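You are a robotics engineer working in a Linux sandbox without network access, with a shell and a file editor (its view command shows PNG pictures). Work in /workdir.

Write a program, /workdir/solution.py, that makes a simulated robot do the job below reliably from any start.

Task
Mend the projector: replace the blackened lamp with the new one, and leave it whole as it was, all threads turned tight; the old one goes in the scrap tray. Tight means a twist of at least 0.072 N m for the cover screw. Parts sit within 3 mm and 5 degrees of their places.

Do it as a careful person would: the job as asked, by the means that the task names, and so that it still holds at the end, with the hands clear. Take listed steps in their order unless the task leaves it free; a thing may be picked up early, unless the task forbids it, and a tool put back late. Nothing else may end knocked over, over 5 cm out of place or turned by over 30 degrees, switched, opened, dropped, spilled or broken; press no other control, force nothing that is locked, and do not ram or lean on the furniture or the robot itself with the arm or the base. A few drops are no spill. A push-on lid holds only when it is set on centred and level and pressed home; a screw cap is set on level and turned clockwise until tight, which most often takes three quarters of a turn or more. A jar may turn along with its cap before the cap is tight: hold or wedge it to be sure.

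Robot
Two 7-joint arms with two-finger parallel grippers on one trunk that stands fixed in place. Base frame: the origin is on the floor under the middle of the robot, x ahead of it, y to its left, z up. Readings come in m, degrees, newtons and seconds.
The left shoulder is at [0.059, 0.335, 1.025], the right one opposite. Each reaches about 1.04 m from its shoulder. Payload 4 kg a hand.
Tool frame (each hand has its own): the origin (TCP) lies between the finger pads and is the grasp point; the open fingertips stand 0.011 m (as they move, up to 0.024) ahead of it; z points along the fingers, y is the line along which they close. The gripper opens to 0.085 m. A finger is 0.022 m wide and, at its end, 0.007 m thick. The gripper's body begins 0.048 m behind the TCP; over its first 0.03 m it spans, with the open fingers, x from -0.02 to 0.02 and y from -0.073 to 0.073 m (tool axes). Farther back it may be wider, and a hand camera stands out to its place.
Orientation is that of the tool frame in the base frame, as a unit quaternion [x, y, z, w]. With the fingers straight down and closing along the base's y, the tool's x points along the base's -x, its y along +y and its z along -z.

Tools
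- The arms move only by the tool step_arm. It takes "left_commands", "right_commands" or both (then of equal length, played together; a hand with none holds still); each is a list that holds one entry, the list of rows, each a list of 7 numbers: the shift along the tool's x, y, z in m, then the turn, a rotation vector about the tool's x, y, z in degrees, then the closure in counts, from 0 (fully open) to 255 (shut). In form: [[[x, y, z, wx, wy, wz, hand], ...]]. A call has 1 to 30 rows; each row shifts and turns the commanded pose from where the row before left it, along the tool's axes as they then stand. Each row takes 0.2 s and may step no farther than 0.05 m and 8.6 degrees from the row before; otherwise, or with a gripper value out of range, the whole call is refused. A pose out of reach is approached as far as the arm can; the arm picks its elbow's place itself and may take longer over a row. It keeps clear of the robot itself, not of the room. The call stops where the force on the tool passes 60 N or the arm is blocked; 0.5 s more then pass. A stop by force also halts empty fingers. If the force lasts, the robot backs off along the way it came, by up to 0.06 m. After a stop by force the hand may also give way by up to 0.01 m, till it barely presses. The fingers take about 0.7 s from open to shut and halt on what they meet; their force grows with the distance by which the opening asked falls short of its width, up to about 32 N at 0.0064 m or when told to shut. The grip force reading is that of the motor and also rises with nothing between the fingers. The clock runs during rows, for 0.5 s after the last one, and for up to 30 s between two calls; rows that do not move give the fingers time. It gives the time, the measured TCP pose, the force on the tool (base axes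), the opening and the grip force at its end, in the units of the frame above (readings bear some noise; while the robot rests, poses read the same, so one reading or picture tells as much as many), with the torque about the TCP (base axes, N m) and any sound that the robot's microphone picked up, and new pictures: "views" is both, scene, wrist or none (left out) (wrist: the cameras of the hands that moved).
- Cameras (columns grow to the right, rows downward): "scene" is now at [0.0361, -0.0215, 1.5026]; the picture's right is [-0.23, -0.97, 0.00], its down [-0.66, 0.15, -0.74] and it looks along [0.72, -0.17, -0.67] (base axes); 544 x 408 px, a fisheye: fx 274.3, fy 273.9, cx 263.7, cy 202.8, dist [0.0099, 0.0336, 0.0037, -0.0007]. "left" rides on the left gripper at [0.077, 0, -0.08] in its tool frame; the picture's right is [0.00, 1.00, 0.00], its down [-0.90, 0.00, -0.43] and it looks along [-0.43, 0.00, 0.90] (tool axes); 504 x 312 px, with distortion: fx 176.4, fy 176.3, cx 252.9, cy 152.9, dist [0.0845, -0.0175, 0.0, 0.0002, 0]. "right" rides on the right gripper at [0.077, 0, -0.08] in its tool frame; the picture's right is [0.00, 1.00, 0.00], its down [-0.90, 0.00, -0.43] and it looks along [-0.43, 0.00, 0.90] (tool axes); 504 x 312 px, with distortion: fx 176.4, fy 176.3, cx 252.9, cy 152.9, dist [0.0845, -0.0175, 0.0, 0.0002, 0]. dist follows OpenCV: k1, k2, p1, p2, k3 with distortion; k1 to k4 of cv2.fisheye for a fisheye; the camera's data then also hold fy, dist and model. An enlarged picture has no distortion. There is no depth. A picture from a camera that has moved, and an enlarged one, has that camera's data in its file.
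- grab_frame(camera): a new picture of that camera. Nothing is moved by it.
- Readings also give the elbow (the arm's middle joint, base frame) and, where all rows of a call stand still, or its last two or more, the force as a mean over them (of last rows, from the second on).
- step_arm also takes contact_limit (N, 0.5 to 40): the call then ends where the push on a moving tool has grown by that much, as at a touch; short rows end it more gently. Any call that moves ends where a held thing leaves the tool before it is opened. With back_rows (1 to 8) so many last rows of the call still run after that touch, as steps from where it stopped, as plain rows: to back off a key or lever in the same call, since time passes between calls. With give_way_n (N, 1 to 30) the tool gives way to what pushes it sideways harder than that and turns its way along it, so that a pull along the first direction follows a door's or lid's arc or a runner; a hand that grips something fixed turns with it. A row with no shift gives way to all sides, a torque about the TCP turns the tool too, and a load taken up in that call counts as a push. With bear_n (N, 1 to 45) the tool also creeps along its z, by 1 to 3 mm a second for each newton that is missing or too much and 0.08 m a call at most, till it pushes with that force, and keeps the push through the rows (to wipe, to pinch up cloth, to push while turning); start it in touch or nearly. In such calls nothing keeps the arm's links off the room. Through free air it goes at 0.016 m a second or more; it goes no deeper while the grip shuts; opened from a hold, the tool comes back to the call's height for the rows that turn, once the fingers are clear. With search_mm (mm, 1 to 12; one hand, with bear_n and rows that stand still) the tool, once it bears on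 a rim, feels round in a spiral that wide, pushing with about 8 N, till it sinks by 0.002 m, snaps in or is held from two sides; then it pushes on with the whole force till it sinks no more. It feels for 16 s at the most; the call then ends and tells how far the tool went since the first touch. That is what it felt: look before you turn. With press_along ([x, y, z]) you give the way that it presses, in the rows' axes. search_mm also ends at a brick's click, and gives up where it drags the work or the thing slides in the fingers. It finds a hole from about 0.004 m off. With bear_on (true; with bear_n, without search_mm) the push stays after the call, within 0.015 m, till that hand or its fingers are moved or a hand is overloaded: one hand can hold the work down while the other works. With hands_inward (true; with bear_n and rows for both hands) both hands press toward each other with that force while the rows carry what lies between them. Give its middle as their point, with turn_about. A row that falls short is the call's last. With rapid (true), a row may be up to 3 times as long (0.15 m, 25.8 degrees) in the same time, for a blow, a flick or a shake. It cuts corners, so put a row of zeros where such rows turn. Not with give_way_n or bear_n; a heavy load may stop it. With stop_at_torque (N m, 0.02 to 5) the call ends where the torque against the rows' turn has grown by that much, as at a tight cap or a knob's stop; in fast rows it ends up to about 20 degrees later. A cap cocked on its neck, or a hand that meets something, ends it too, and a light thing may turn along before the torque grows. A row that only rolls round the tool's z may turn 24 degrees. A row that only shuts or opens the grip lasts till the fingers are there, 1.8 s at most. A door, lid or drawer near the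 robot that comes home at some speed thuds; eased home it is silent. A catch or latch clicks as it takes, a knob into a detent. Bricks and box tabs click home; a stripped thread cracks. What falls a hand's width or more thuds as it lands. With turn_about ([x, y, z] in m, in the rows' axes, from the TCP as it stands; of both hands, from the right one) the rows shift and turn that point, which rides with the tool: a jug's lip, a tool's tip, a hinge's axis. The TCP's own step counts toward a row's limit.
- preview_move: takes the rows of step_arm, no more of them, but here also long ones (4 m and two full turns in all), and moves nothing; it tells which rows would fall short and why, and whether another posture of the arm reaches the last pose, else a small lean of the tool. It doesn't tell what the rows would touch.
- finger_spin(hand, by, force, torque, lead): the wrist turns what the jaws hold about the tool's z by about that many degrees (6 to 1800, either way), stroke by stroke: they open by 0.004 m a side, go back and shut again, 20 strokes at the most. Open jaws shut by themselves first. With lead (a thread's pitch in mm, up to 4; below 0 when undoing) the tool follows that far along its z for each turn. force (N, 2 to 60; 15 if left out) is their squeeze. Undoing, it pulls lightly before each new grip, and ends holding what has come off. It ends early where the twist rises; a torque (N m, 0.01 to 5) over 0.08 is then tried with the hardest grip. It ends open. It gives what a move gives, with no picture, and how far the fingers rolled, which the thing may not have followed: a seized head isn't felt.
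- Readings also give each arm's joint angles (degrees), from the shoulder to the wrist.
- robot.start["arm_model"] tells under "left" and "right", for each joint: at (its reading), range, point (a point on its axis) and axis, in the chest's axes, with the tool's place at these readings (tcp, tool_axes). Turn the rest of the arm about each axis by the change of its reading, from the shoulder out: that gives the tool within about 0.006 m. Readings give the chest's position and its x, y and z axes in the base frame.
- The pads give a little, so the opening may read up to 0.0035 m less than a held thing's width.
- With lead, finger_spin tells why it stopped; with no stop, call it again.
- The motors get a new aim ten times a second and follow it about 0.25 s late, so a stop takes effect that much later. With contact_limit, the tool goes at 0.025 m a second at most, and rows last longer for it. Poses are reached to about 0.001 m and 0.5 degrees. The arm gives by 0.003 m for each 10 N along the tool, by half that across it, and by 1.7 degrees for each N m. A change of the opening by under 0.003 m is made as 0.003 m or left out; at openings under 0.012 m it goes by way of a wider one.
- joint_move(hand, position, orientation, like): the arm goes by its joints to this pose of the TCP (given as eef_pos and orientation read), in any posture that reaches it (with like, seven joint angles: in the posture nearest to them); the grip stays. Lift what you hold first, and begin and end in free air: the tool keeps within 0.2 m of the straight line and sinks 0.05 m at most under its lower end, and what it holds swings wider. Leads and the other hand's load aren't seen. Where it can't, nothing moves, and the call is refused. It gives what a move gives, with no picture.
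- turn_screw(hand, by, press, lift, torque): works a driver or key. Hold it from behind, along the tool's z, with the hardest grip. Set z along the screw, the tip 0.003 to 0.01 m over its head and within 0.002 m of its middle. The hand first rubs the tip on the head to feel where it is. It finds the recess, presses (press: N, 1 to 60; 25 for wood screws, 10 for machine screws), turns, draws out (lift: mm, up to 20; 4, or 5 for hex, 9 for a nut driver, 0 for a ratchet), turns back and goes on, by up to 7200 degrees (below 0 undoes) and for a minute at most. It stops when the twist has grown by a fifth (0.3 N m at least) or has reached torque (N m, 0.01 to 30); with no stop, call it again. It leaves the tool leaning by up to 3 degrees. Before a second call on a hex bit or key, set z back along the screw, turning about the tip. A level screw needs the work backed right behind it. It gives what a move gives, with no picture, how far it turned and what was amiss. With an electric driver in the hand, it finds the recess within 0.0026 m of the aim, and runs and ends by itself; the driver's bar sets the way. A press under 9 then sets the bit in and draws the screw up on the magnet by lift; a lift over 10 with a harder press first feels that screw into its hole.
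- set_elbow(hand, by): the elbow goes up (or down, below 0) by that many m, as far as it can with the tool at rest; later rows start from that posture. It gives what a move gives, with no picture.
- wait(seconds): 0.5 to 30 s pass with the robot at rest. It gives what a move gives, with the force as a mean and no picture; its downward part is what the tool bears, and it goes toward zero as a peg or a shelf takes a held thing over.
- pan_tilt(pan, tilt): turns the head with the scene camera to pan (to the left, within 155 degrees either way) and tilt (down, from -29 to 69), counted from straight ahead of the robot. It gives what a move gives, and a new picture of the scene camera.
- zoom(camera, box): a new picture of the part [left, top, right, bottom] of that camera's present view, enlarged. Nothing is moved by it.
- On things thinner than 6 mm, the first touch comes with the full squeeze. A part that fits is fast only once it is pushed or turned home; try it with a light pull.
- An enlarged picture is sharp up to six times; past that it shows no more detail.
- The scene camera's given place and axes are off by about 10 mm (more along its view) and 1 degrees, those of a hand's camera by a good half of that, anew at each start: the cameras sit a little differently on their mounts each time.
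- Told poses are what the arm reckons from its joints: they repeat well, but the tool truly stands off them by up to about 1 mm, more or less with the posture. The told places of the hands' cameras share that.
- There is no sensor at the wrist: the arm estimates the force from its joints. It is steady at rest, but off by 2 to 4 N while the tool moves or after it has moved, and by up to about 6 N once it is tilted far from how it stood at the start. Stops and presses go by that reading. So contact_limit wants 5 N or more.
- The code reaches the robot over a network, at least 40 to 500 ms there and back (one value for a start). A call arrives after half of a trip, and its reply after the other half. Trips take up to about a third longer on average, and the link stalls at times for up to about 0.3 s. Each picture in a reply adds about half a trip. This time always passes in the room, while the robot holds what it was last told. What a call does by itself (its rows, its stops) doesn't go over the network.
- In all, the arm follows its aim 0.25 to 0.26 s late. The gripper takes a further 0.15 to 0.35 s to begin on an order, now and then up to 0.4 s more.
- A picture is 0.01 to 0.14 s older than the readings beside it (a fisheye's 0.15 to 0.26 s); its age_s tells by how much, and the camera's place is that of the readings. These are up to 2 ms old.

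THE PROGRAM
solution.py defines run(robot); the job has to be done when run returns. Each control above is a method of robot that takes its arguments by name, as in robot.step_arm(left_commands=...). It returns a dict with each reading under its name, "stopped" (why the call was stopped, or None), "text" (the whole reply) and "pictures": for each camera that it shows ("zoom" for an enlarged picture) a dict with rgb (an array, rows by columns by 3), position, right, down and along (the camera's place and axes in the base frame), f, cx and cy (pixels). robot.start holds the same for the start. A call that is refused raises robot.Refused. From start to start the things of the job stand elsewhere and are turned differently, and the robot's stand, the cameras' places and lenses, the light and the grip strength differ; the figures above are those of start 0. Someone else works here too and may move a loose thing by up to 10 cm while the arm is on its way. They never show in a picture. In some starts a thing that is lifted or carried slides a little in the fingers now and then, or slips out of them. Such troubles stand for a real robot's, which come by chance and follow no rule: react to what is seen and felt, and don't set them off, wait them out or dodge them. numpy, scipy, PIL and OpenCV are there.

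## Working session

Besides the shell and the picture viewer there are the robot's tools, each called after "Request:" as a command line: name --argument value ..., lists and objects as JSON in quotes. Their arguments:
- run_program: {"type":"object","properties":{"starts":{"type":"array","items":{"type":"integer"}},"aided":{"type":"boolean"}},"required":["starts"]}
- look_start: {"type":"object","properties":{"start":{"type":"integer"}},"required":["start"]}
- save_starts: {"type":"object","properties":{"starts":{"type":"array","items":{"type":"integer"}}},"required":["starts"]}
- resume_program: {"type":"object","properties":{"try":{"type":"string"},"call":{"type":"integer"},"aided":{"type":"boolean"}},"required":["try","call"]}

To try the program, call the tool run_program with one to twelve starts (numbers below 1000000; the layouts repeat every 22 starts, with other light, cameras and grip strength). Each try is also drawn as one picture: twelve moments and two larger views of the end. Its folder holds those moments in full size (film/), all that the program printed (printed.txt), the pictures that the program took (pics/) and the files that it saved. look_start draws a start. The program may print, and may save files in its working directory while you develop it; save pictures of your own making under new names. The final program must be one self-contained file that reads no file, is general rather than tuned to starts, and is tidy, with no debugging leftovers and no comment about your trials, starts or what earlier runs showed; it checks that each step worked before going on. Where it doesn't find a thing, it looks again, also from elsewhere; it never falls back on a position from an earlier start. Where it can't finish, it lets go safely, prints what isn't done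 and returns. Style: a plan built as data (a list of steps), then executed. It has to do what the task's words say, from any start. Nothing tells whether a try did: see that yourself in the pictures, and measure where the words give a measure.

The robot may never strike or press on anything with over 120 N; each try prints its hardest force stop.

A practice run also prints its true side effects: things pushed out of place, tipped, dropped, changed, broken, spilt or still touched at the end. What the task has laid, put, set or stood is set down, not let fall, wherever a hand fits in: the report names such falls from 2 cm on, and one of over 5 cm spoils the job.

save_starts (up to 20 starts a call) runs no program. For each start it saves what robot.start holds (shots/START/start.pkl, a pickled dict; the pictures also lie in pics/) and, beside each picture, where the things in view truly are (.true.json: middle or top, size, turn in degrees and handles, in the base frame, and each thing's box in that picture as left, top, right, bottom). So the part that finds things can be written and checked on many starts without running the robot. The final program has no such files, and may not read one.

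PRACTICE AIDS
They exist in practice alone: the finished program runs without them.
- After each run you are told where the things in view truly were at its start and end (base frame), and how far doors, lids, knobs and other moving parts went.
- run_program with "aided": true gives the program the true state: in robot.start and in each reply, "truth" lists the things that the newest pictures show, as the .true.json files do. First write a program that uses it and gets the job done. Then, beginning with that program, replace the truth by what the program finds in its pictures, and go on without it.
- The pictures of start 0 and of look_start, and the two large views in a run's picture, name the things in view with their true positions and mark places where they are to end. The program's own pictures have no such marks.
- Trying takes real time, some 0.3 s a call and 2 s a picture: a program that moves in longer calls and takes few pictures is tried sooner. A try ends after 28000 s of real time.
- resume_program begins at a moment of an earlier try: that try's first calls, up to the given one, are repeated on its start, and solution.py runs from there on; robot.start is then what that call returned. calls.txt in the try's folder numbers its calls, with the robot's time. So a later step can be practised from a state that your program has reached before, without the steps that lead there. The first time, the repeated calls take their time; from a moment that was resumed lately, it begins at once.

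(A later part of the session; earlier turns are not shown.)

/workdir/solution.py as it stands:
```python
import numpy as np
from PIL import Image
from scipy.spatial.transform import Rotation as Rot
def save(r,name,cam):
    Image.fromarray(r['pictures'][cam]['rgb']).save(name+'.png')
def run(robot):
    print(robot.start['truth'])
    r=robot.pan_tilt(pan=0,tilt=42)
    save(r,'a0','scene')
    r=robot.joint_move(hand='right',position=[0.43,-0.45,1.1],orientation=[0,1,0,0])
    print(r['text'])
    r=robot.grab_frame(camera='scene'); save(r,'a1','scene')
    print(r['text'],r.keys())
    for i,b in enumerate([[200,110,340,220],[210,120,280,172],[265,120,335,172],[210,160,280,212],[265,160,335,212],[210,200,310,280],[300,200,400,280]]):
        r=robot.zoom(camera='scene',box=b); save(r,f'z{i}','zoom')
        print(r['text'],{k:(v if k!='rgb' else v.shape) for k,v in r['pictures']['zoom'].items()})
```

Request:
run_program --starts '[0]' --aided true

```text
start 0: the program ran to its end; ended at 9 s after 10 calls; force stops 0; side effects: none; picture: runs/003_start0/film.png
truly, at the start (base frame, m): projector middle [0.638, 0.055, 0.81], turned -82.0 degrees; lamp middle [0.787, -0.163, 0.776], turned 168.0 degrees; lamp cover middle [0.646, -0.004, 0.843], turned -82.0 degrees; cover screw middle [0.666, -0.038, 0.882], turned -82.0 degrees; cover screw middle [0.626, 0.03, 0.882], turned -82.0 degrees; scrap tray top [0.707, 0.282, 0.744], turned -72.0 degrees; scrap tray middle [0.707, 0.282, 0.752], turned -72.0 degrees; stubby screwdriver middle [0.673, -0.19, 0.764], turned -84.0 degrees; projector board middle [0.675, -0.25, 0.75], turned -84.0 degrees
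truly, at the end (base frame, m): projector middle [0.638, 0.055, 0.81], turned -82.0 degrees; lamp middle [0.787, -0.163, 0.776], turned 168.0 degrees; lamp cover middle [0.646, -0.004, 0.843], turned -82.0 degrees; cover screw middle [0.666, -0.038, 0.882], turned -82.0 degrees; cover screw middle [0.626, 0.03, 0.882], turned -82.0 degrees; scrap tray top [0.707, 0.282, 0.744], turned -72.0 degrees; scrap tray middle [0.707, 0.282, 0.752], turned -72.0 degrees
1.0245]
chest axes: [[1.0, -0.0001, 0.0], [0.0001, 1.0, 0.0], [0.0, 0.0, 1.0]]
head pan, tilt: [0.0, 42.0]
taken dict_keys(['stopped', 'text', 'taken', 'truth', 'pictures'])
3.66 times; it has an f, cx and cy of its own {'position': array([3.8900e-02, 1.0000e-04, 1.5031e+00]), 'right': array([ 8.e-04, -1.e+00,  0.e+00]), 'down': array([-6.685e-01, -5.000e-04, -7.437e-01]), 'along': array([ 7.437e-01,  6.000e-04, -6.685e-01]), 'f': 1004.5, 'cx': 246.3, 'cy': 420.8, 'age_s': 0.214, 'rgb': (544, 544, 3)}
7.40 times; it has an f, cx and cy of its own {'position': array([3.8900e-02, 1.0000e-04, 1.5031e+00]), 'right': array([ 8.e-04, -1.e+00,  0.e+00]), 'down': array([-6.685e-01, -5.000e-04, -7.437e-01]), 'along': array([ 7.437e-01,  6.000e-04, -6.685e-01]), 'f': 2029.4, 'cx': 417.0, 'cy': 706.5, 'age_s': 0.202, 'rgb': (544, 544, 3)}
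7.36 times; it has an f, cx and cy of its own {'position': array([3.8900e-02, 1.0000e-04, 1.5031e+00]), 'right': array([ 8.e-04, -1.e+00,  0.e+00]), 'down': array([-6.685e-01, -5.000e-04, -7.437e-01]), 'along': array([ 7.437e-01,  6.000e-04, -6.685e-01]), 'f': 2019.1, 'cx': -9.4, 'cy': 707.6, 'age_s': 0.213, 'rgb': (544, 544, 3)}
7.40 times; it has an f, cx and cy of its own {'position': array([3.8900e-02, 1.0000e-04, 1.5031e+00]), 'right': array([ 8.e-04, -1.e+00,  0.e+00]), 'down': array([-6.685e-01, -5.000e-04, -7.437e-01]), 'along': array([ 7.437e-01,  6.000e-04, -6.685e-01]), 'f': 2029.4, 'cx': 413.8, 'cy': 399.0, 'age_s': 0.194, 'rgb': (544, 544, 3)}
7.40 times; it has an f, cx and cy of its own {'position': array([3.8900e-02, 1.0000e-04, 1.5031e+00]), 'right': array([ 8.e-04, -1.e+00,  0.e+00]), 'down': array([-6.685e-01, -5.000e-04, -7.437e-01]), 'along': array([ 7.437e-01,  6.000e-04, -6.685e-01]), 'f': 2029.4, 'cx': -4.8, 'cy': 400.0, 'age_s': 0.185, 'rgb': (544, 544, 3)}
5.24 times; it has an f, cx and cy of its own {'position': array([3.8900e-02, 1.0000e-04, 1.5031e+00]), 'right': array([ 8.e-04, -1.e+00,  0.e+00]), 'down': array([-6.685e-01, -5.000e-04, -7.437e-01]), 'along': array([ 7.437e-01,  6.000e-04, -6.685e-01]), 'f': 1437.4, 'cx': 292.4, 'cy': 68.7, 'age_s': 0.199, 'rgb': (544, 544, 3)}
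4.71 times; it has an f, cx and cy of its own {'position': array([3.8900e-02, 1.0000e-04, 1.5031e+00]), 'right': array([ 8.e-04, -1.e+00,  0.e+00]), 'down': array([-6.685e-01, -5.000e-04, -7.437e-01]), 'along': array([ 7.437e-01,  6.000e-04, -6.685e-01]), 'f': 1291.6, 'cx': -172.2, 'cy': 75.8, 'age_s': 0.2, 'rgb': (544, 544, 3)}
```

```bash
cd /workdir/runs/003_start0 && ls . pics film; cat calls.txt; python3 -c "
from PIL import Image
M=Image.new('RGB',(544*3,544*2))
for i,k in enumerate([1,2,5,3,4,6]): M.paste(Image.open(f'z{k}.png'),((i%3)*544,(i//3)*544))
M.save('/workdir/pics/m.png')
"
```

```text
.:
a0.png
a1.png
calls.txt
film
film.png
pics
printed.txt
solution.py
z0.png
z1.png
z2.png
z3.png
z4.png
z5.png
z6.png

film:
00_0s.png
01_0s.png
02_1s.png
03_1s.png
04_1s.png
05_1s.png
06_6s.png
07_6s.png
08_6s.png
09_6s.png
10_9s.png
11_9s.png

pics:
000_left.json
000_left.png
000_right.json
000_right.png
000_scene.json
000_scene.png
001_scene.json
001_scene.png
003_scene.json
003_scene.png
004_zoom.json
004_zoom.png
005_zoom.json
005_zoom.png
006_zoom.json
006_zoom.png
007_zoom.json
007_zoom.png
008_zoom.json
008_zoom.png
009_zoom.json
009_zoom.png
010_zoom.json
010_zoom.png
1 1.3 s pan_tilt
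2 5.5 s joint_move
3 5.7 s grab_frame
4 6.2 s zoom
5 6.8 s zoom
6 7.3 s zoom
7 7.8 s zoom
8 8.3 s zoom
9 8.8 s zoom
10 9.2 s zoom
```

View /workdir/pics/m.png

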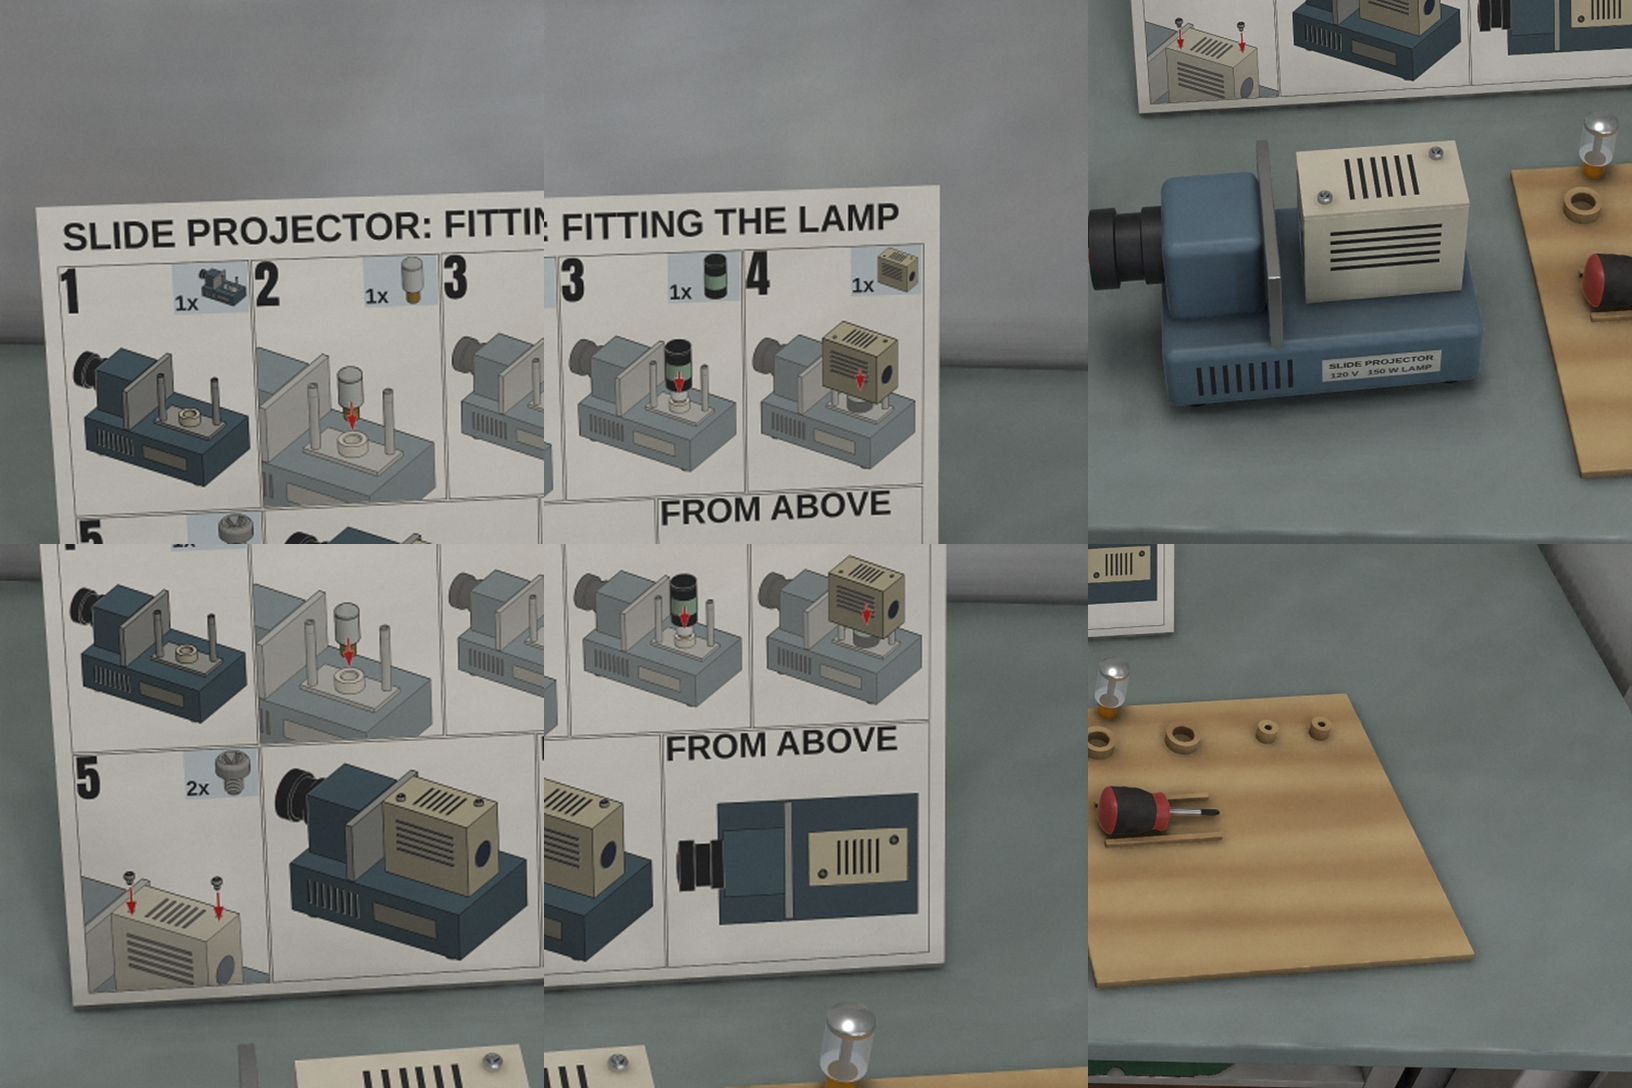

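```bash
mkdir -p /workdir/dev && cd /workdir && cat > dev/base.py <<'E'
import numpy as np, pickle, cv2
from PIL import Image
from scipy.spatial.transform import Rotation as Rot
np.set_printoptions(precision=4,suppress=True,linewidth=160)
def down(yaw,tilt=0,tdir=0):
    R=Rot.from_euler('z',yaw,degrees=True)*Rot.from_quat([0,1,0,0])
    ax=np.array([np.sin(np.radians(tdir)),-np.cos(np.radians(tdir)),0])
    return Rot.from_rotvec(ax*np.radians(tilt))*R
class D:
    def __init__(s,robot):
        s.r=robot; s.last=dict(robot.start); s.grip={'left':0,'right':0}; s.n=0
    def upd(s,r):
        s.last.update(r); return r
    def pose(s,h): return np.array(s.last[h+'_eef_pos']),Rot.from_quat(s.last[h+'_orientation'])
    def rows(s,h,p1,R1,step=0.04,ang=8):
        p0,R0=s.pose(h)
        if R1 is None: R1=R0
        rv=(R0.inv()*R1).as_rotvec(degrees=True); d=np.array(p1)-p0
        n=int(max(1,np.ceil(np.linalg.norm(d)/step),np.ceil(np.linalg.norm(rv)/ang)))
        out=[]
        for i in range(n):
            Ri=R0*Rot.from_rotvec(rv*i/n,degrees=True)
            out.append([*map(float,Ri.inv().apply(d/n)),*map(float,rv/n),s.grip[h]])
        return out
    def step(s,h,rows,**k):
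        return s.upd(s.r.step_arm(**{h+'_commands':[rows]},**k))
    def move(s,h,p,R=None,step=0.04,ang=8,**k):
        rows=s.rows(h,p,R,step,ang)
        for i in range(0,len(rows),30): r=s.step(h,rows[i:i+30],**k)
        s.show(h,'move',p); return r
    def show(s,h,tag,p=None):
        L=s.last
        print(tag,h,'t',L['t'],'pos',L[h+'_eef_pos'],'' if p is None else 'err %s'%(1000*(np.array(L[h+'_eef_pos'])-p)).round(1),'F',L[h+'_contact_force'],'T',L[h+'_ft_torque'],'w',L[h+'_gripper_width'],'g',L[h+'_grip_force'],'j',L[h+'_joint angles'],'STOP %s'%L['stopped'] if L['stopped'] else '',extra(L))
    def setgrip(s,h,c,**k):
        s.grip[h]=c; r=s.step(h,[[0,0,0,0,0,0,c]],**k); s.show(h,'grip %s'%c); return r
    def keep(s,name,pic):
        Image.fromarray(pic['rgb']).save(name+'.png')
        pickle.dump((pic,{k:v for k,v in s.last.items() if k!='pictures'}),open(name+'.pkl','wb'))
    def shot(s,cam,name):
        r=s.r.grab_frame(camera=cam); s.last['truth']=r.get('truth'); s.keep(name,r['pictures'][cam]); s.pic=r['pictures'][cam]; return s.pic
    def zoom(s,cam,name,box):
        r=s.r.zoom(camera=cam,box=[int(b) for b in box]); s.keep(name,r['pictures']['zoom']); return r['pictures']['zoom']
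    def zoomat(s,cam,name,P,half=42):
        if cam=='scene':
            pic=s.shot(cam,name+'_full')
        else:
            p,R=s.pose(cam); pic=dict(position=p+R.apply([.077,0,-.08]),right=R.apply([0,1,0]),down=R.apply([-.9026,0,-.4305]),along=R.apply([-.4305,0,.9026]),f=176.4,cx=252.,cy=155.,model='x')
        u,v=proj(pic,P); W,H=(544,408) if cam=='scene' else (504,312)
        u=np.clip(u,half,W-half); v=np.clip(v,half,H-half)
        return s.zoom(cam,name,[u-half,v-half,u+half,v+half])
def extra(L):
    return ' | '.join(l for l in L['text'].split('\n') if not l.startswith(('left_','right_','t:','chest','head')))
def proj(pic,P):
    d=np.array(P)-pic['position']; x,y,z=d@pic['right'],d@pic['down'],d@pic['along']
    x,y=x/z,y/z
    if pic.get('model')=='fisheye':
        r=np.hypot(x,y); t=np.arctan(r); k=pic['dist']; f=t*(1+k[0]*t**2+k[1]*t**4+k[2]*t**6+k[3]*t**8)/r; x,y=x*f,y*f
    return pic['f']*x+pic['cx'],pic['f']*y+pic['cy']
E
cat > mk.sh <<'E'
#!/bin/bash
cat dev/base.py "$@" > solution.py
E
chmod +x mk.sh
cat > mont.py <<'E'
import sys
from PIL import Image, ImageDraw
fs=sys.argv[2:]; n=int(sys.argv[1])
ims=[Image.open(f).convert('RGB') for f in fs]
w=max(i.width for i in ims); h=max(i.height for i in ims)
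M=Image.new('RGB',(w*n,h*((len(ims)+n-1)//n)))
for i,im in enumerate(ims):
    M.paste(im,((i%n)*w,(i//n)*h)); ImageDraw.Draw(M).text(((i%n)*w+3,(i//n)*h+3),fs[i].split('/')[-1],fill=(255,255,0))
M.save('/workdir/pics/m.png')
E
cat > dev/e1.py <<'E'
def run(robot):
    d=D(robot); h='right'
    S=np.array([0.666,-0.038,0.887]); S2=np.array([0.626,0.03,0.887])
    d.move(h,[0.646,-0.004,0.96],down(8))
    d.shot(h,'a0'); d.zoomat(h,'a1',(S+S2)/2,70)
    d.move(h,S+[0,0,0.03],down(8))
    d.move(h,S+[0,0,0.03],down(8))
    d.shot(h,'a2'); d.zoomat(h,'a3',S)
    for c in (100,180,200,220,240,255):
        d.setgrip(h,c); d.zoomat(h,f'g{c}',S+[0,0,0.015],60)
    d.setgrip(h,0)
    d.move(h,[0.69,-0.2,0.95],down(8))
    d.move(h,[0.70,-0.2,0.87],down(8))
    d.shot(h,'b0'); d.zoomat(h,'b1',[0.787,-0.163,0.776]); d.zoomat(h,'b2',[0.673,-0.19,0.764],80)
    d.zoomat(h,'b3',[0.76,-0.2,0.76],60);d.zoomat(h,'b4',[0.76,-0.32,0.76],60)
    print(d.last['truth'])
E
./mk.sh dev/e1.py
```

```text
(no output)
```

Request:
run_program --starts '[0]' --aided true

```text
start 0: the program ran to its end; ended at 24 s after 27 calls; force stops 0; side effects: none; picture: runs/004_start0/film.png
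truly, at the start (base frame, m): projector middle [0.638, 0.055, 0.81], turned -82.0 degrees; lamp middle [0.787, -0.163, 0.776], turned 168.0 degrees; lamp cover middle [0.646, -0.004, 0.843], turned -82.0 degrees; cover screw middle [0.666, -0.038, 0.882], turned -82.0 degrees; cover screw middle [0.626, 0.03, 0.882], turned -82.0 degrees; scrap tray top [0.707, 0.282, 0.744], turned -72.0 degrees; scrap tray middle [0.707, 0.282, 0.752], turned -72.0 degrees; stubby screwdriver middle [0.673, -0.19, 0.764], turned -84.0 degrees; projector board middle [0.675, -0.25, 0.75], turned -84.0 degrees
truly, at the end (base frame, m): projector middle [0.638, 0.055, 0.81], turned -82.0 degrees; lamp middle [0.787, -0.163, 0.776], turned 168.0 degrees; lamp cover middle [0.646, -0.004, 0.843], turned -82.0 degrees; cover screw middle [0.666, -0.038, 0.882], turned -82.0 degrees; cover screw middle [0.626, 0.03, 0.882], turned -82.0 degrees; scrap tray top [0.707, 0.282, 0.744], turned -72.0 degrees; stubby screwdriver middle [0.673, -0.19, 0.764], turned -84.0 degrees; projector board middle [0.675, -0.25, 0.75], turned -84.0 degrees; projector leaflet middle [0.964, -0.013, 0.873], turned -83.0 degrees; scrap tray middle [0.707, 0.282, 0.752], turned -72.0 degrees
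66]  F [0.6, 5.6, -0.8] T [-0.79, 0.05, -0.02] w 0.0048 g 0.1 j [18.8, 60.6, -27.1, 34.3, 23.5, 88.1, 154.3]  right joints allow a turn about the tool's z of: [350.0, -20.0]
grip 255 right t 16.2 pos [0.6664, -0.0385, 0.9166]  F [0.6, 5.7, -0.8] T [-0.79, 0.05, -0.03] w 0.0 g 26.1 j [18.8, 60.6, -27.1, 34.3, 23.5, 88.1, 154.3]  right joints allow a turn about the tool's z of: [350.0, -20.0]
grip 0 right t 18.4 pos [0.6664, -0.0385, 0.9166]  F [0.5, 5.7, -0.8] T [-0.79, 0.04, -0.02] w 0.0853 g 0.0 j [18.8, 60.6, -27.1, 34.3, 23.5, 88.1, 154.3]  right joints allow a turn about the tool's z of: [350.0, -20.0]
move right t 21.0 pos [0.6892, -0.1986, 0.9488] err [-0.8  1.4 -1.2] F [-1.1, 3.1, -1.3] T [-0.24, -0.17, 0.0] w 0.0853 g 0.0 j [2.7, 54.5, -28.6, 42.2, 22.7, 87.4, 166.6]  right joints allow a turn about the tool's z of: [360.0, -10.0]
move right t 22.1 pos [0.7013, -0.2012, 0.8707] err [ 1.3 -1.2  0.7] F [-2.3, 4.0, 2.8] T [-0.54, -0.38, -0.01] w 0.0853 g 0.0 j [1.8, 58.8, -27.7, 47.9, 24.1, 77.5, 165.6]  right joints allow a turn about the tool's z of: [360.0, -10.0]
[{'name': 'projector', 'centre': [0.638, 0.055, 0.81], 'size': [0.239, 0.12, 0.14], 'yaw': -82.0, 'tilt': 0, 'foot_top_z': [0.74, 0.88]}, {'name': 'lamp', 'centre': [0.787, -0.163, 0.776], 'size': [0.025, 0.025, 0.057], 'yaw': 168.0, 'tilt': 0, 'foot_top_z': [0.748, 0.805]}, {'name': 'lamp cover', 'centre': [0.646, -0.004, 0.843], 'size': [0.1, 0.054, 0.082], 'yaw': -82.0, 'tilt': 0, 'foot_top_z': [0.802, 0.883]}, {'name': 'cover screw', 'centre': [0.666, -0.038, 0.882], 'size': [0.009, 0.009, 0.01], 'yaw': -82.0, 'tilt': 0, 'foot_top_z': [0.877, 0.887]}, {'name': 'cover screw', 'centre': [0.626, 0.03, 0.882], 'size': [0.009, 0.009, 0.01], 'yaw': -82.0, 'tilt': 0, 'foot_top_z': [0.877, 0.887]}, {'name':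 'scrap tray', 'top': [0.707, 0.282, 0.744], 'size': [0.13, 0.09], 'yaw': -72.0}, {'name': 'stubby screwdriver', 'centre': [0.673, -0.19, 0.764], 'size': [0.095, 0.036, 0.033], 'yaw': -84.0, 'tilt': 0, 'foot_top_z': [0.748, 0.781], 'handles': [[0.67, -0.164, 0.764]]}, {'name': 'projector board', 'centre': [0.675, -0.25, 0.75], 'size': [0.27, 0.26, 0.02], 'yaw': -84.0, 'tilt': 0, 'foot_top_z': [0.74, 0.76]}, {'name': 'projector leaflet', 'centre': [0.964, -0.013, 0.873], 'size': [0.42, 0.193, 0.265], 'yaw': -83.0, 'tilt': 0, 'foot_top_z': [0.74, 1.005]}, {'name': 'scrap tray', 'centre': [0.707, 0.282, 0.752], 'size': [0.14, 0.1, 0.025], 'yaw': -72.0, 'tilt': 0, 'foot_top_z': [0.74, 0.765]}]
```

```bash
cd /workdir/runs/004_start0 && cut -c1-200 printed.txt | head -12; python3 /workdir/mont.py 4 a0.png a1.png a2.png a3.png g180.png g220.png g255.png b0.png b1.png b2.png b3.png b4.png
```

```text
move right t 2.2 pos [0.6456, -0.0033, 0.9605] err [-0.4  0.7  0.5] F [0.1, 2.4, 0.8] T [-0.34, -0.15, -0.07] w 0.0853 g 0.1 j [23.8, 60.1, -26.9, 26.8, 23.4, 95.6, 152.4]  right joints allow a turn a
move right t 4.2 pos [0.6663, -0.0383, 0.9163] err [ 0.3 -0.3 -0.7] F [0.8, 5.6, -0.3] T [-0.75, 0.1, -0.04] w 0.0853 g 0.1 j [18.7, 60.7, -27.2, 34.2, 23.4, 88.1, 154.4]  right joints allow a turn ab
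move right t 5.1 pos [0.6664, -0.0385, 0.9166] err [ 0.4 -0.5 -0.4] F [0.7, 5.6, -0.8] T [-0.78, 0.06, -0.03] w 0.0853 g 0.0 j [18.8, 60.6, -27.1, 34.3, 23.5, 88.0, 154.3]  right joints allow a turn a
grip 100 right t 7.5 pos [0.6664, -0.0385, 0.9166]  F [0.7, 5.6, -0.8] T [-0.78, 0.07, -0.03] w 0.0524 g 0.1 j [18.8, 60.6, -27.1, 34.3, 23.5, 88.1, 154.3]  right joints allow a turn about the tool's 
grip 180 right t 9.3 pos [0.6664, -0.0385, 0.9166]  F [0.6, 5.6, -0.8] T [-0.77, 0.06, -0.02] w 0.0252 g 0.1 j [18.8, 60.6, -27.1, 34.3, 23.5, 88.1, 154.3]  right joints allow a turn about the tool's 
grip 200 right t 11.0 pos [0.6664, -0.0385, 0.9166]  F [0.7, 5.5, -0.8] T [-0.77, 0.07, -0.03] w 0.0183 g 0.1 j [18.8, 60.6, -27.1, 34.3, 23.5, 88.1, 154.3]  right joints allow a turn about the tool's
grip 220 right t 12.7 pos [0.6664, -0.0385, 0.9166]  F [0.6, 5.6, -0.9] T [-0.78, 0.06, -0.03] w 0.0112 g 0.1 j [18.8, 60.6, -27.1, 34.3, 23.5, 88.1, 154.3]  right joints allow a turn about the tool's
grip 240 right t 14.5 pos [0.6664, -0.0385, 0.9166]  F [0.6, 5.6, -0.8] T [-0.79, 0.05, -0.02] w 0.0048 g 0.1 j [18.8, 60.6, -27.1, 34.3, 23.5, 88.1, 154.3]  right joints allow a turn about the tool's
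grip 255 right t 16.2 pos [0.6664, -0.0385, 0.9166]  F [0.6, 5.7, -0.8] T [-0.79, 0.05, -0.03] w 0.0 g 26.1 j [18.8, 60.6, -27.1, 34.3, 23.5, 88.1, 154.3]  right joints allow a turn about the tool's z
grip 0 right t 18.4 pos [0.6664, -0.0385, 0.9166]  F [0.5, 5.7, -0.8] T [-0.79, 0.04, -0.02] w 0.0853 g 0.0 j [18.8, 60.6, -27.1, 34.3, 23.5, 88.1, 154.3]  right joints allow a turn about the tool's z
move right t 21.0 pos [0.6892, -0.1986, 0.9488] err [-0.8  1.4 -1.2] F [-1.1, 3.1, -1.3] T [-0.24, -0.17, 0.0] w 0.0853 g 0.0 j [2.7, 54.5, -28.6, 42.2, 22.7, 87.4, 166.6]  right joints allow a turn a
move right t 22.1 pos [0.7013, -0.2012, 0.8707] err [ 1.3 -1.2  0.7] F [-2.3, 4.0, 2.8] T [-0.54, -0.38, -0.01] w 0.0853 g 0.0 j [1.8, 58.8, -27.7, 47.9, 24.1, 77.5, 165.6]  right joints allow a turn 
```

View /workdir/pics/m.png

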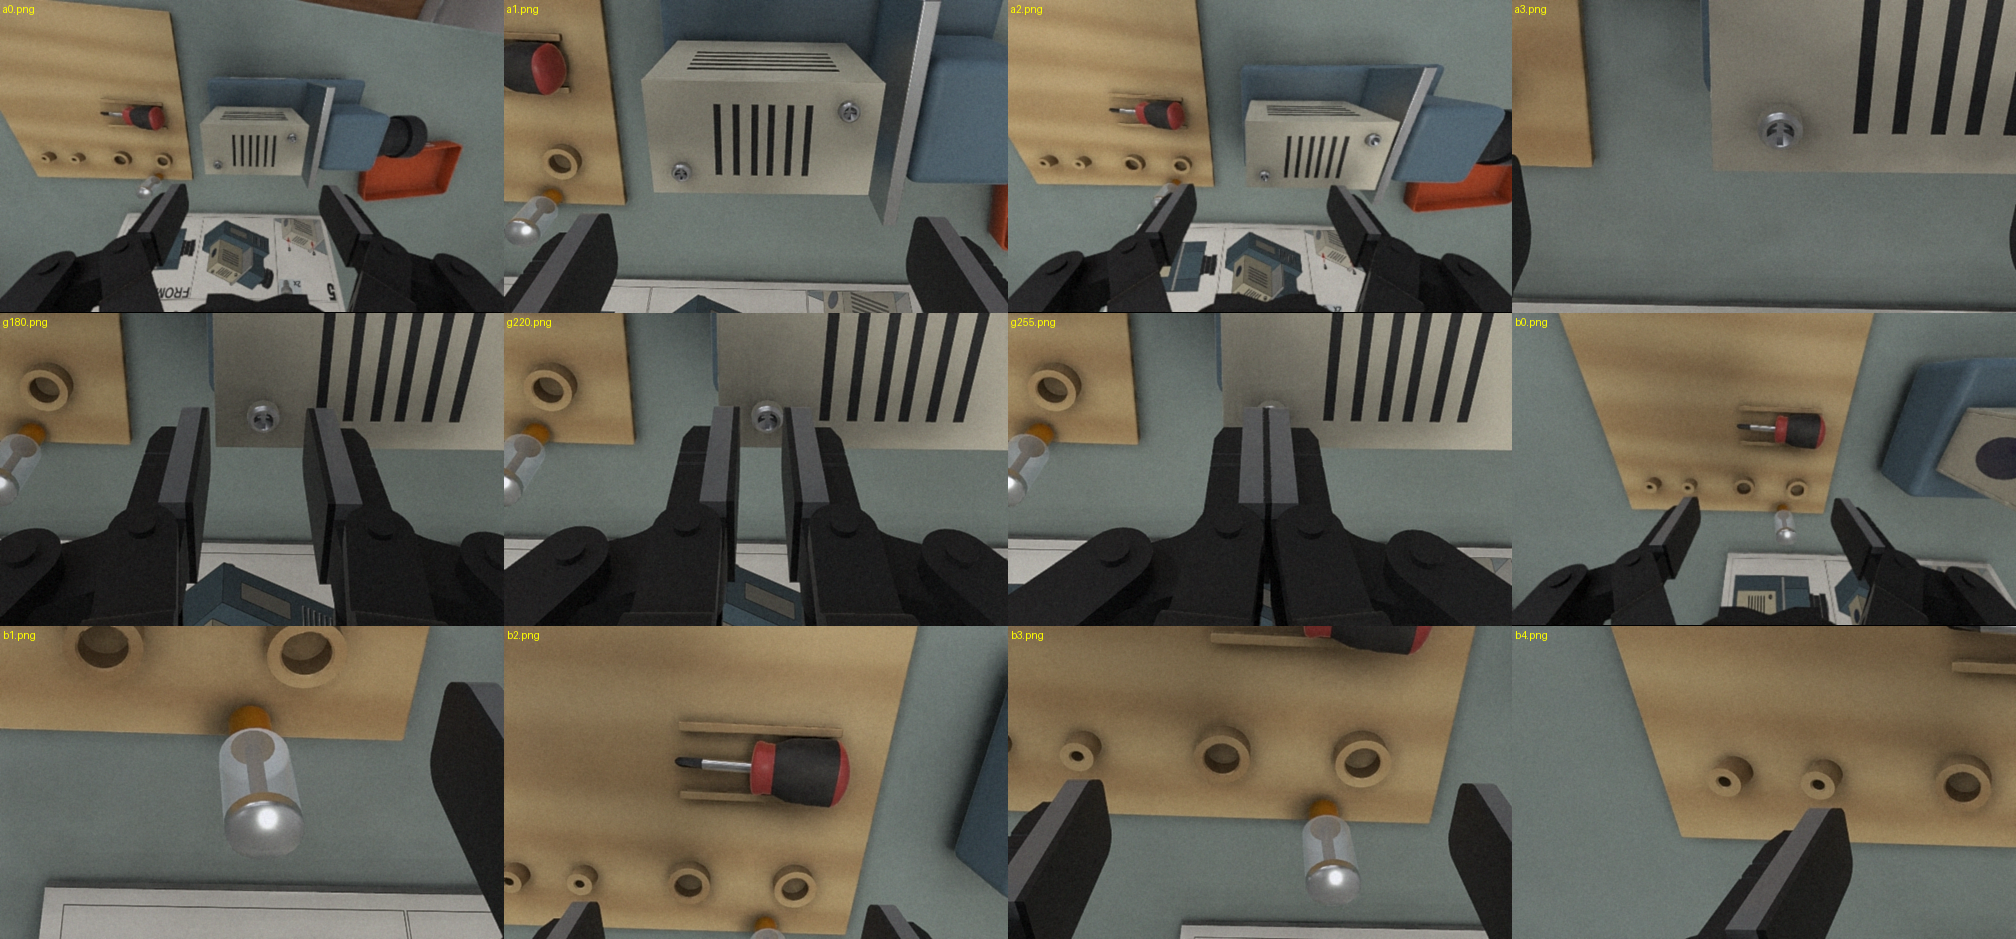

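```bash
cd /workdir && cat >> dev/base.py <<'E'
def tr(d,*names):
    for t in d.last.get('truth') or []:
        if any(n in t['name'] for n in names): print('    ',t['name'],t.get('centre'),t.get('size'),t.get('yaw'),t.get('tilt'),t.get('foot_top_z'))
E
sed -i "s/if not l.startswith(('left_','right_','t:','chest','head'))/if not l.startswith(('left_','right_','t:','chest','head','right joints','left joints'))/" dev/base.py
cat > dev/e2.py <<'E'
def run(robot):
    d=D(robot); h='right'
    S=np.array([0.666,-0.038,0.887]); S2=np.array([0.626,0.03,0.887])
    d.grip[h]=215
    d.move(h,[0.646,-0.004,0.93],down(98))
    d.move(h,[0.646,-0.004,0.915],down(98),step=0.005)
    d.move(h,[0.646,-0.004,0.90],down(98),step=0.001,contact_limit=5)
    d.upd(robot.wait(seconds=0.5)); d.show(h,'wait')
    d.move(h,[0.646,-0.004,0.92],down(98),step=0.005)
    d.grip[h]=195
    d.move(h,S+[0,0,0.03],down(98),step=0.01)
    d.move(h,[S[0],S[1],0.9085],down(98),step=0.003)
    d.zoomat(h,'a0',S); d.shot(h,'f');tr(d,'screw')
    for i in range(4):
        d.upd(robot.finger_spin(hand=h,by=-360,force=40,lead=-0.7)); d.show(h,'spin')
        d.zoomat(h,f'a{i+1}',S); d.shot(h,'f');tr(d,'screw')
E
./mk.sh dev/e2.py
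```

```text
(no output)
```

Request:
run_program --starts '[0]' --aided true

```text
start 0: the program ran to its end; ended at 51 s after 26 calls; force stops 0; side effects: none; picture: runs/005_start0/film.png
truly, at the start (base frame, m): projector middle [0.638, 0.055, 0.81], turned -82.0 degrees; lamp middle [0.787, -0.163, 0.776], turned 168.0 degrees; lamp cover middle [0.646, -0.004, 0.843], turned -82.0 degrees; cover screw middle [0.666, -0.038, 0.882], turned -82.0 degrees; cover screw middle [0.626, 0.03, 0.882], turned -82.0 degrees; scrap tray top [0.707, 0.282, 0.744], turned -72.0 degrees; scrap tray middle [0.707, 0.282, 0.752], turned -72.0 degrees; stubby screwdriver middle [0.673, -0.19, 0.764], turned -84.0 degrees; projector board middle [0.675, -0.25, 0.75], turned -84.0 degrees
truly, at the end (base frame, m): projector middle [0.638, 0.055, 0.81], turned -82.0 degrees; lamp middle [0.787, -0.163, 0.776], turned 168.0 degrees; lamp cover middle [0.646, -0.004, 0.843], turned -82.0 degrees; cover screw middle [0.666, -0.038, 0.882], turned -82.0 degrees; cover screw middle [0.626, 0.03, 0.882], turned -82.0 degrees; scrap tray top [0.707, 0.282, 0.744], turned -72.0 degrees; stubby screwdriver middle [0.673, -0.19, 0.764], turned -84.0 degrees; projector board middle [0.675, -0.25, 0.75], turned -84.0 degrees; scrap tray middle [0.707, 0.282, 0.752], turned -72.0 degrees; projector leaflet middle [0.964, -0.013, 0.873], turned -83.0 degrees
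1  17.8] F [-1.3, 1.0, -0.2] T [-0.04, -0.18, -0.15] w 0.02 g 0.1 j [0.3, 80.8, -113.1, 72.6, 91.8, 111.5, 175.4]  
     cover screw [0.666, -0.038, 0.882] [0.009, 0.009, 0.01] -82.0 0 [0.877, 0.887]
     cover screw [0.626, 0.03, 0.882] [0.009, 0.009, 0.01] -82.0 0 [0.877, 0.887]
     stubby screwdriver [0.673, -0.19, 0.764] [0.095, 0.036, 0.033] -84.0 0 [0.748, 0.781]
spin right t 41.3 pos [0.5701, -0.0571, 0.9265]  F [-1.5, 1.0, -0.3] T [-0.05, -0.21, -0.15] w 0.0 g 25.0 j [0.3, 80.8, -113.1, 72.6, 91.8, 111.5, 175.4] STOP the jaws are shut, and hold nothing fingers rolled: 0.0 | strokes: 0 | stopped: the jaws are shut, and hold nothing
     cover screw [0.666, -0.038, 0.882] [0.009, 0.009, 0.01] -82.0 0 [0.877, 0.887]
     cover screw [0.626, 0.03, 0.882] [0.009, 0.009, 0.01] -82.0 0 [0.877, 0.887]
     stubby screwdriver [0.673, -0.19, 0.764] [0.095, 0.036, 0.033] -84.0 0 [0.748, 0.781]
spin right t 44.3 pos [0.5701, -0.0571, 0.9265]  F [-1.5, 1.0, -0.3] T [-0.05, -0.21, -0.16] w 0.0 g 25.0 j [0.3, 80.8, -113.1, 72.6, 91.8, 111.5, 175.4] STOP the jaws are shut, and hold nothing fingers rolled: 0.0 | strokes: 0 | stopped: the jaws are shut, and hold nothing
     cover screw [0.666, -0.038, 0.882] [0.009, 0.009, 0.01] -82.0 0 [0.877, 0.887]
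     cover screw [0.626, 0.03, 0.882] [0.009, 0.009, 0.01] -82.0 0 [0.877, 0.887]
     stubby screwdriver [0.673, -0.19, 0.764] [0.095, 0.036, 0.033] -84.0 0 [0.748, 0.781]
spin right t 47.4 pos [0.5701, -0.0571, 0.9265]  F [-1.4, 0.8, -0.2] T [-0.02, -0.2, -0.15] w 0.0 g 24.7 j [0.3, 80.8, -113.1, 72.6, 91.8, 111.5, 175.4] STOP the jaws are shut, and hold nothing fingers rolled: 0.0 | strokes: 0 | stopped: the jaws are shut, and hold nothing
     cover screw [0.666, -0.038, 0.882] [0.009, 0.009, 0.01] -82.0 0 [0.877, 0.887]
     cover screw [0.626, 0.03, 0.882] [0.009, 0.009, 0.01] -82.0 0 [0.877, 0.887]
     stubby screwdriver [0.673, -0.19, 0.764] [0.095, 0.036, 0.033] -84.0 0 [0.748, 0.781]
spin right t 50.5 pos [0.5701, -0.0571, 0.9265]  F [-1.5, 0.9, -0.3] T [-0.03, -0.21, -0.15] w 0.0 g 25.3 j [0.3, 80.8, -113.1, 72.6, 91.8, 111.5, 175.4] STOP the jaws are shut, and hold nothing fingers rolled: 0.0 | strokes: 0 | stopped: the jaws are shut, and hold nothing
     cover screw [0.666, -0.038, 0.882] [0.009, 0.009, 0.01] -82.0 0 [0.877, 0.887]
     cover screw [0.626, 0.03, 0.882] [0.009, 0.009, 0.01] -82.0 0 [0.877, 0.887]
     stubby screwdriver [0.673, -0.19, 0.764] [0.095, 0.036, 0.033] -84.0 0 [0.748, 0.781]
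```

```bash
cd /workdir && cat >> dev/base.py <<'E'
import builtins
def print(*a,**k):
    with open('log.txt','a') as f: builtins.print(*a,**k,file=f)
E
cat > last.sh <<'E'
#!/bin/bash
ls -d /workdir/runs/* | sort | tail -${1:-1}
E
chmod +x last.sh
sed -i 's/down(98)/down(-82)/g' dev/e2.py; ./mk.sh dev/e2.py
```

```text
(no output)
```

Request:
run_program --starts '[0]' --aided true

```text
start 0: the program ran to its end; ended at 183 s after 21 calls; force stops 0; side effects: none; picture: runs/006_start0/film.png
truly, at the start (base frame, m): projector middle [0.638, 0.055, 0.81], turned -82.0 degrees; lamp middle [0.787, -0.163, 0.776], turned 168.0 degrees; lamp cover middle [0.646, -0.004, 0.843], turned -82.0 degrees; cover screw middle [0.666, -0.038, 0.882], turned -82.0 degrees; cover screw middle [0.626, 0.03, 0.882], turned -82.0 degrees; scrap tray top [0.707, 0.282, 0.744], turned -72.0 degrees; scrap tray middle [0.707, 0.282, 0.752], turned -72.0 degrees; stubby screwdriver middle [0.673, -0.19, 0.764], turned -84.0 degrees; projector board middle [0.675, -0.25, 0.75], turned -84.0 degrees
truly, at the end (base frame, m): projector middle [0.638, 0.055, 0.81], turned -82.0 degrees; lamp middle [0.787, -0.163, 0.776], turned 168.0 degrees; lamp cover middle [0.646, -0.004, 0.843], turned -82.0 degrees; cover screw middle [0.666, -0.038, 0.885], turned 163.0 degrees; cover screw middle [0.626, 0.03, 0.882], turned -82.0 degrees; scrap tray top [0.707, 0.282, 0.744], turned -72.0 degrees; stubby screwdriver middle [0.673, -0.19, 0.764], turned -84.0 degrees; projector board middle [0.675, -0.25, 0.75], turned -84.0 degrees; projector leaflet middle [0.964, -0.013, 0.873], turned -83.0 degrees; scrap tray middle [0.707, 0.282, 0.752],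 turned -72.0 degrees
```

```bash
cd $(/workdir/last.sh) && grep -v stubby log.txt | cut -c1-330; python3 /workdir/mont.py 3 a0.png a1.png a2.png a3.png a4.png
```

```text
move right t 2.9 pos [0.6465, -0.0039, 0.931] err [0.5 0.1 1. ] F [0.6, 3.7, 1.7] T [-0.64, 0.06, -0.03] w 0.0132 g 0.1 j [26.3, 58.6, -10.3, 32.9, 8.8, 89.0, 66.0]  
move right t 4.4 pos [0.6463, -0.0038, 0.9137] err [ 0.3  0.2 -1.3] F [0.7, 5.8, 1.9] T [-0.83, 0.06, 0.1] w 0.0132 g 0.1 j [26.2, 58.8, -10.4, 35.5, 8.9, 86.3, 65.8]  
move right t 7.7 pos [0.6462, -0.0044, 0.9073] err [ 0.2 -0.4  7.3] F [0.7, 4.5, 2.0] T [-0.56, 0.22, 0.17] w 0.0132 g 0.8 j [26.2, 58.3, -10.3, 37.7, 9.1, 84.1, 65.5] STOP stopped in row 13 (right hand): the force on the tool changed by as much as was asked; the commanded pose now lies on the row's line, as far along as the too
wait right t 8.9 pos [0.6462, -0.0043, 0.9073]  F [0.7, 4.5, 1.5] T [-0.57, 0.2, 0.17] w 0.0132 g 0.1 j [26.2, 58.3, -10.3, 37.8, 9.1, 84.1, 65.5]  
move right t 10.2 pos [0.6454, -0.0032, 0.9197] err [-0.6  0.8 -0.3] F [0.3, 2.5, -0.7] T [-0.39, -0.09, -0.09] w 0.0132 g 0.1 j [26.3, 58.6, -10.4, 35.0, 8.8, 87.0, 65.8]  
move right t 11.9 pos [0.6663, -0.0391, 0.9165] err [ 0.3 -1.1 -0.5] F [-1.1, 4.5, 0.1] T [-0.54, -0.05, 0.05] w 0.02 g 0.0 j [22.8, 59.1, -10.5, 34.4, 8.9, 87.1, 69.3]  
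move right t 13.3 pos [0.6662, -0.0378, 0.909] err [0.2 0.2 0.5] F [-2.6, 3.1, 1.9] T [-0.4, -0.35, 0.13] w 0.02 g 0.1 j [22.8, 59.4, -10.4, 35.1, 9.0, 86.0, 69.2]  
     cover screw [0.666, -0.038, 0.882] [0.009, 0.009, 0.01] -82.0 0 [0.877, 0.887]
     cover screw [0.626, 0.03, 0.882] [0.009, 0.009, 0.01] -82.0 0 [0.877, 0.887]
spin right t 64.6 pos [0.6652, -0.0365, 0.9084]  F [-0.5, 3.4, -0.1] T [-0.42, -0.08, -0.25] w 0.0127 g 0.1 j [22.6, 59.2, -11.9, 35.9, 10.4, 85.5, 71.9]  fingers rolled: -360.0 | strokes: 5
     cover screw [0.666, -0.038, 0.883] [0.009, 0.009, 0.01] 158.0 0 [0.877, 0.888]
     cover screw [0.626, 0.03, 0.882] [0.009, 0.009, 0.01] -82.0 0 [0.877, 0.887]
spin right t 103.7 pos [0.6653, -0.0365, 0.9093]  F [0.4, 2.6, 0.4] T [-0.41, 0.11, 0.07] w 0.0148 g 0.0 j [22.2, 58.7, -12.6, 37.0, 10.7, 84.5, 71.4]  fingers rolled: -360.0 | strokes: 4
     cover screw [0.666, -0.038, 0.884] [0.009, 0.009, 0.01] 159.0 0 [0.878, 0.889]
     cover screw [0.626, 0.03, 0.882] [0.009, 0.009, 0.01] -82.0 0 [0.877, 0.887]
spin right t 143.2 pos [0.6652, -0.0371, 0.9098]  F [-0.3, 2.6, 1.1] T [-0.35, 0.08, -0.12] w 0.0144 g 0.0 j [22.0, 58.3, -12.9, 37.8, 10.9, 83.8, 71.2]  fingers rolled: -360.0 | strokes: 4
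     cover screw [0.666, -0.038, 0.884] [0.009, 0.009, 0.01] 161.0 0 [0.879, 0.89]
     cover screw [0.626, 0.03, 0.882] [0.009, 0.009, 0.01] -82.0 0 [0.877, 0.887]
spin right t 182.6 pos [0.6653, -0.0375, 0.9106]  F [-0.2, 2.8, 0.1] T [-0.36, -0.05, -0.12] w 0.0144 g 0.0 j [21.7, 58.0, -13.1, 38.4, 10.8, 83.4, 71.1]  fingers rolled: -360.0 | strokes: 4
     cover screw [0.666, -0.038, 0.885] [0.009, 0.009, 0.01] 163.0 0 [0.88, 0.89]
     cover screw [0.626, 0.03, 0.882] [0.009, 0.009, 0.01] -82.0 0 [0.877, 0.887]
```

```bash
cd /workdir && cat > dev/e3.py <<'E'
def run(robot):
    d=D(robot); h='right'
    r=d.move(h,[0.646,-0.004,0.95],down(-82))
    print(r['text']); print(r.keys())
    def st(v,n=1,**k):
        r=d.step(h,[[*v,0]]*n,**k)
        print(v,n,r['t'],r[h+'_eef_pos'],r[h+'_orientation'],r[h+'_contact_force'],r[h+'_ft_torque'],r[h+'_joint angles'][-1],r['stopped'])
    Z=[0]*6
    st(Z); st(Z,5); 
    for i in range(6): st([0.0003,0,0,0,0,0])
    for i in range(6): st([-0.0003,0,0,0,0,0])
    for i in range(4): st([0,0.0003,0,0,0,0])
    for i in range(4): st([0,-0.0003,0,0,0,0])
    for i in range(4): st([0,0,0.0003,0,0,0])
    for i in range(4): st([0,0,-0.0003,0,0,0])
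    st([0,0,-0.01,0,0,0],3);st([0,0,0.01,0,0,0],3)
    st([0,0.01,0,0,0,0],3);st([0,-0.01,0,0,0,0],3)
    st([0.01,0,0,0,0,0],3);st([-0.01,0,0,0,0,0],3)
    for i in range(4): st([0,0,0,0,0,20],2)
    for i in range(4): st([0,0,0,0,0,-20],2)
    st([0,0,0,0,0,20],10);st([0,0,0,0,0,-20],10)
    r=robot.preview_move(right_commands=[[[0,-0.2,0,0,0,0,0],[0,0.4,0,0,0,0,0]]]); print(r)
    r=d.step(h,[[0]*7],views='wrist'); print(r['pictures'].keys(), {k:v for k,v in r['pictures']['right'].items() if k!='rgb'})
E
./mk.sh dev/e3.py
```

```text
(no output)
```

Request:
run_program --starts '[0]'

```text
start 0: the program ran to its end; ended at 61 s after 49 calls; force stops 0; side effects: none; picture: runs/007_start0/film.png
truly, at the start (base frame, m): projector middle [0.638, 0.055, 0.81], turned -82.0 degrees; lamp middle [0.787, -0.163, 0.776], turned 168.0 degrees; lamp cover middle [0.646, -0.004, 0.843], turned -82.0 degrees; cover screw middle [0.666, -0.038, 0.882], turned -82.0 degrees; cover screw middle [0.626, 0.03, 0.882], turned -82.0 degrees; scrap tray top [0.707, 0.282, 0.744], turned -72.0 degrees; scrap tray middle [0.707, 0.282, 0.752], turned -72.0 degrees; stubby screwdriver middle [0.673, -0.19, 0.764], turned -84.0 degrees; projector board middle [0.675, -0.25, 0.75], turned -84.0 degrees
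truly, at the end (base frame, m): projector middle [0.638, 0.055, 0.81], turned -82.0 degrees; lamp middle [0.787, -0.163, 0.776], turned 168.0 degrees; lamp cover middle [0.646, -0.004, 0.843], turned -82.0 degrees; cover screw middle [0.666, -0.038, 0.882], turned -82.0 degrees; cover screw middle [0.626, 0.03, 0.882], turned -82.0 degrees; scrap tray top [0.707, 0.282, 0.744], turned -72.0 degrees; stubby screwdriver middle [0.673, -0.19, 0.764], turned -84.0 degrees; projector board middle [0.675, -0.25, 0.75], turned -84.0 degrees; projector leaflet middle [0.964, -0.013, 0.873], turned -83.0 degrees; scrap tray middle [0.707, 0.282, 0.752], turned -72.0 degrees
```

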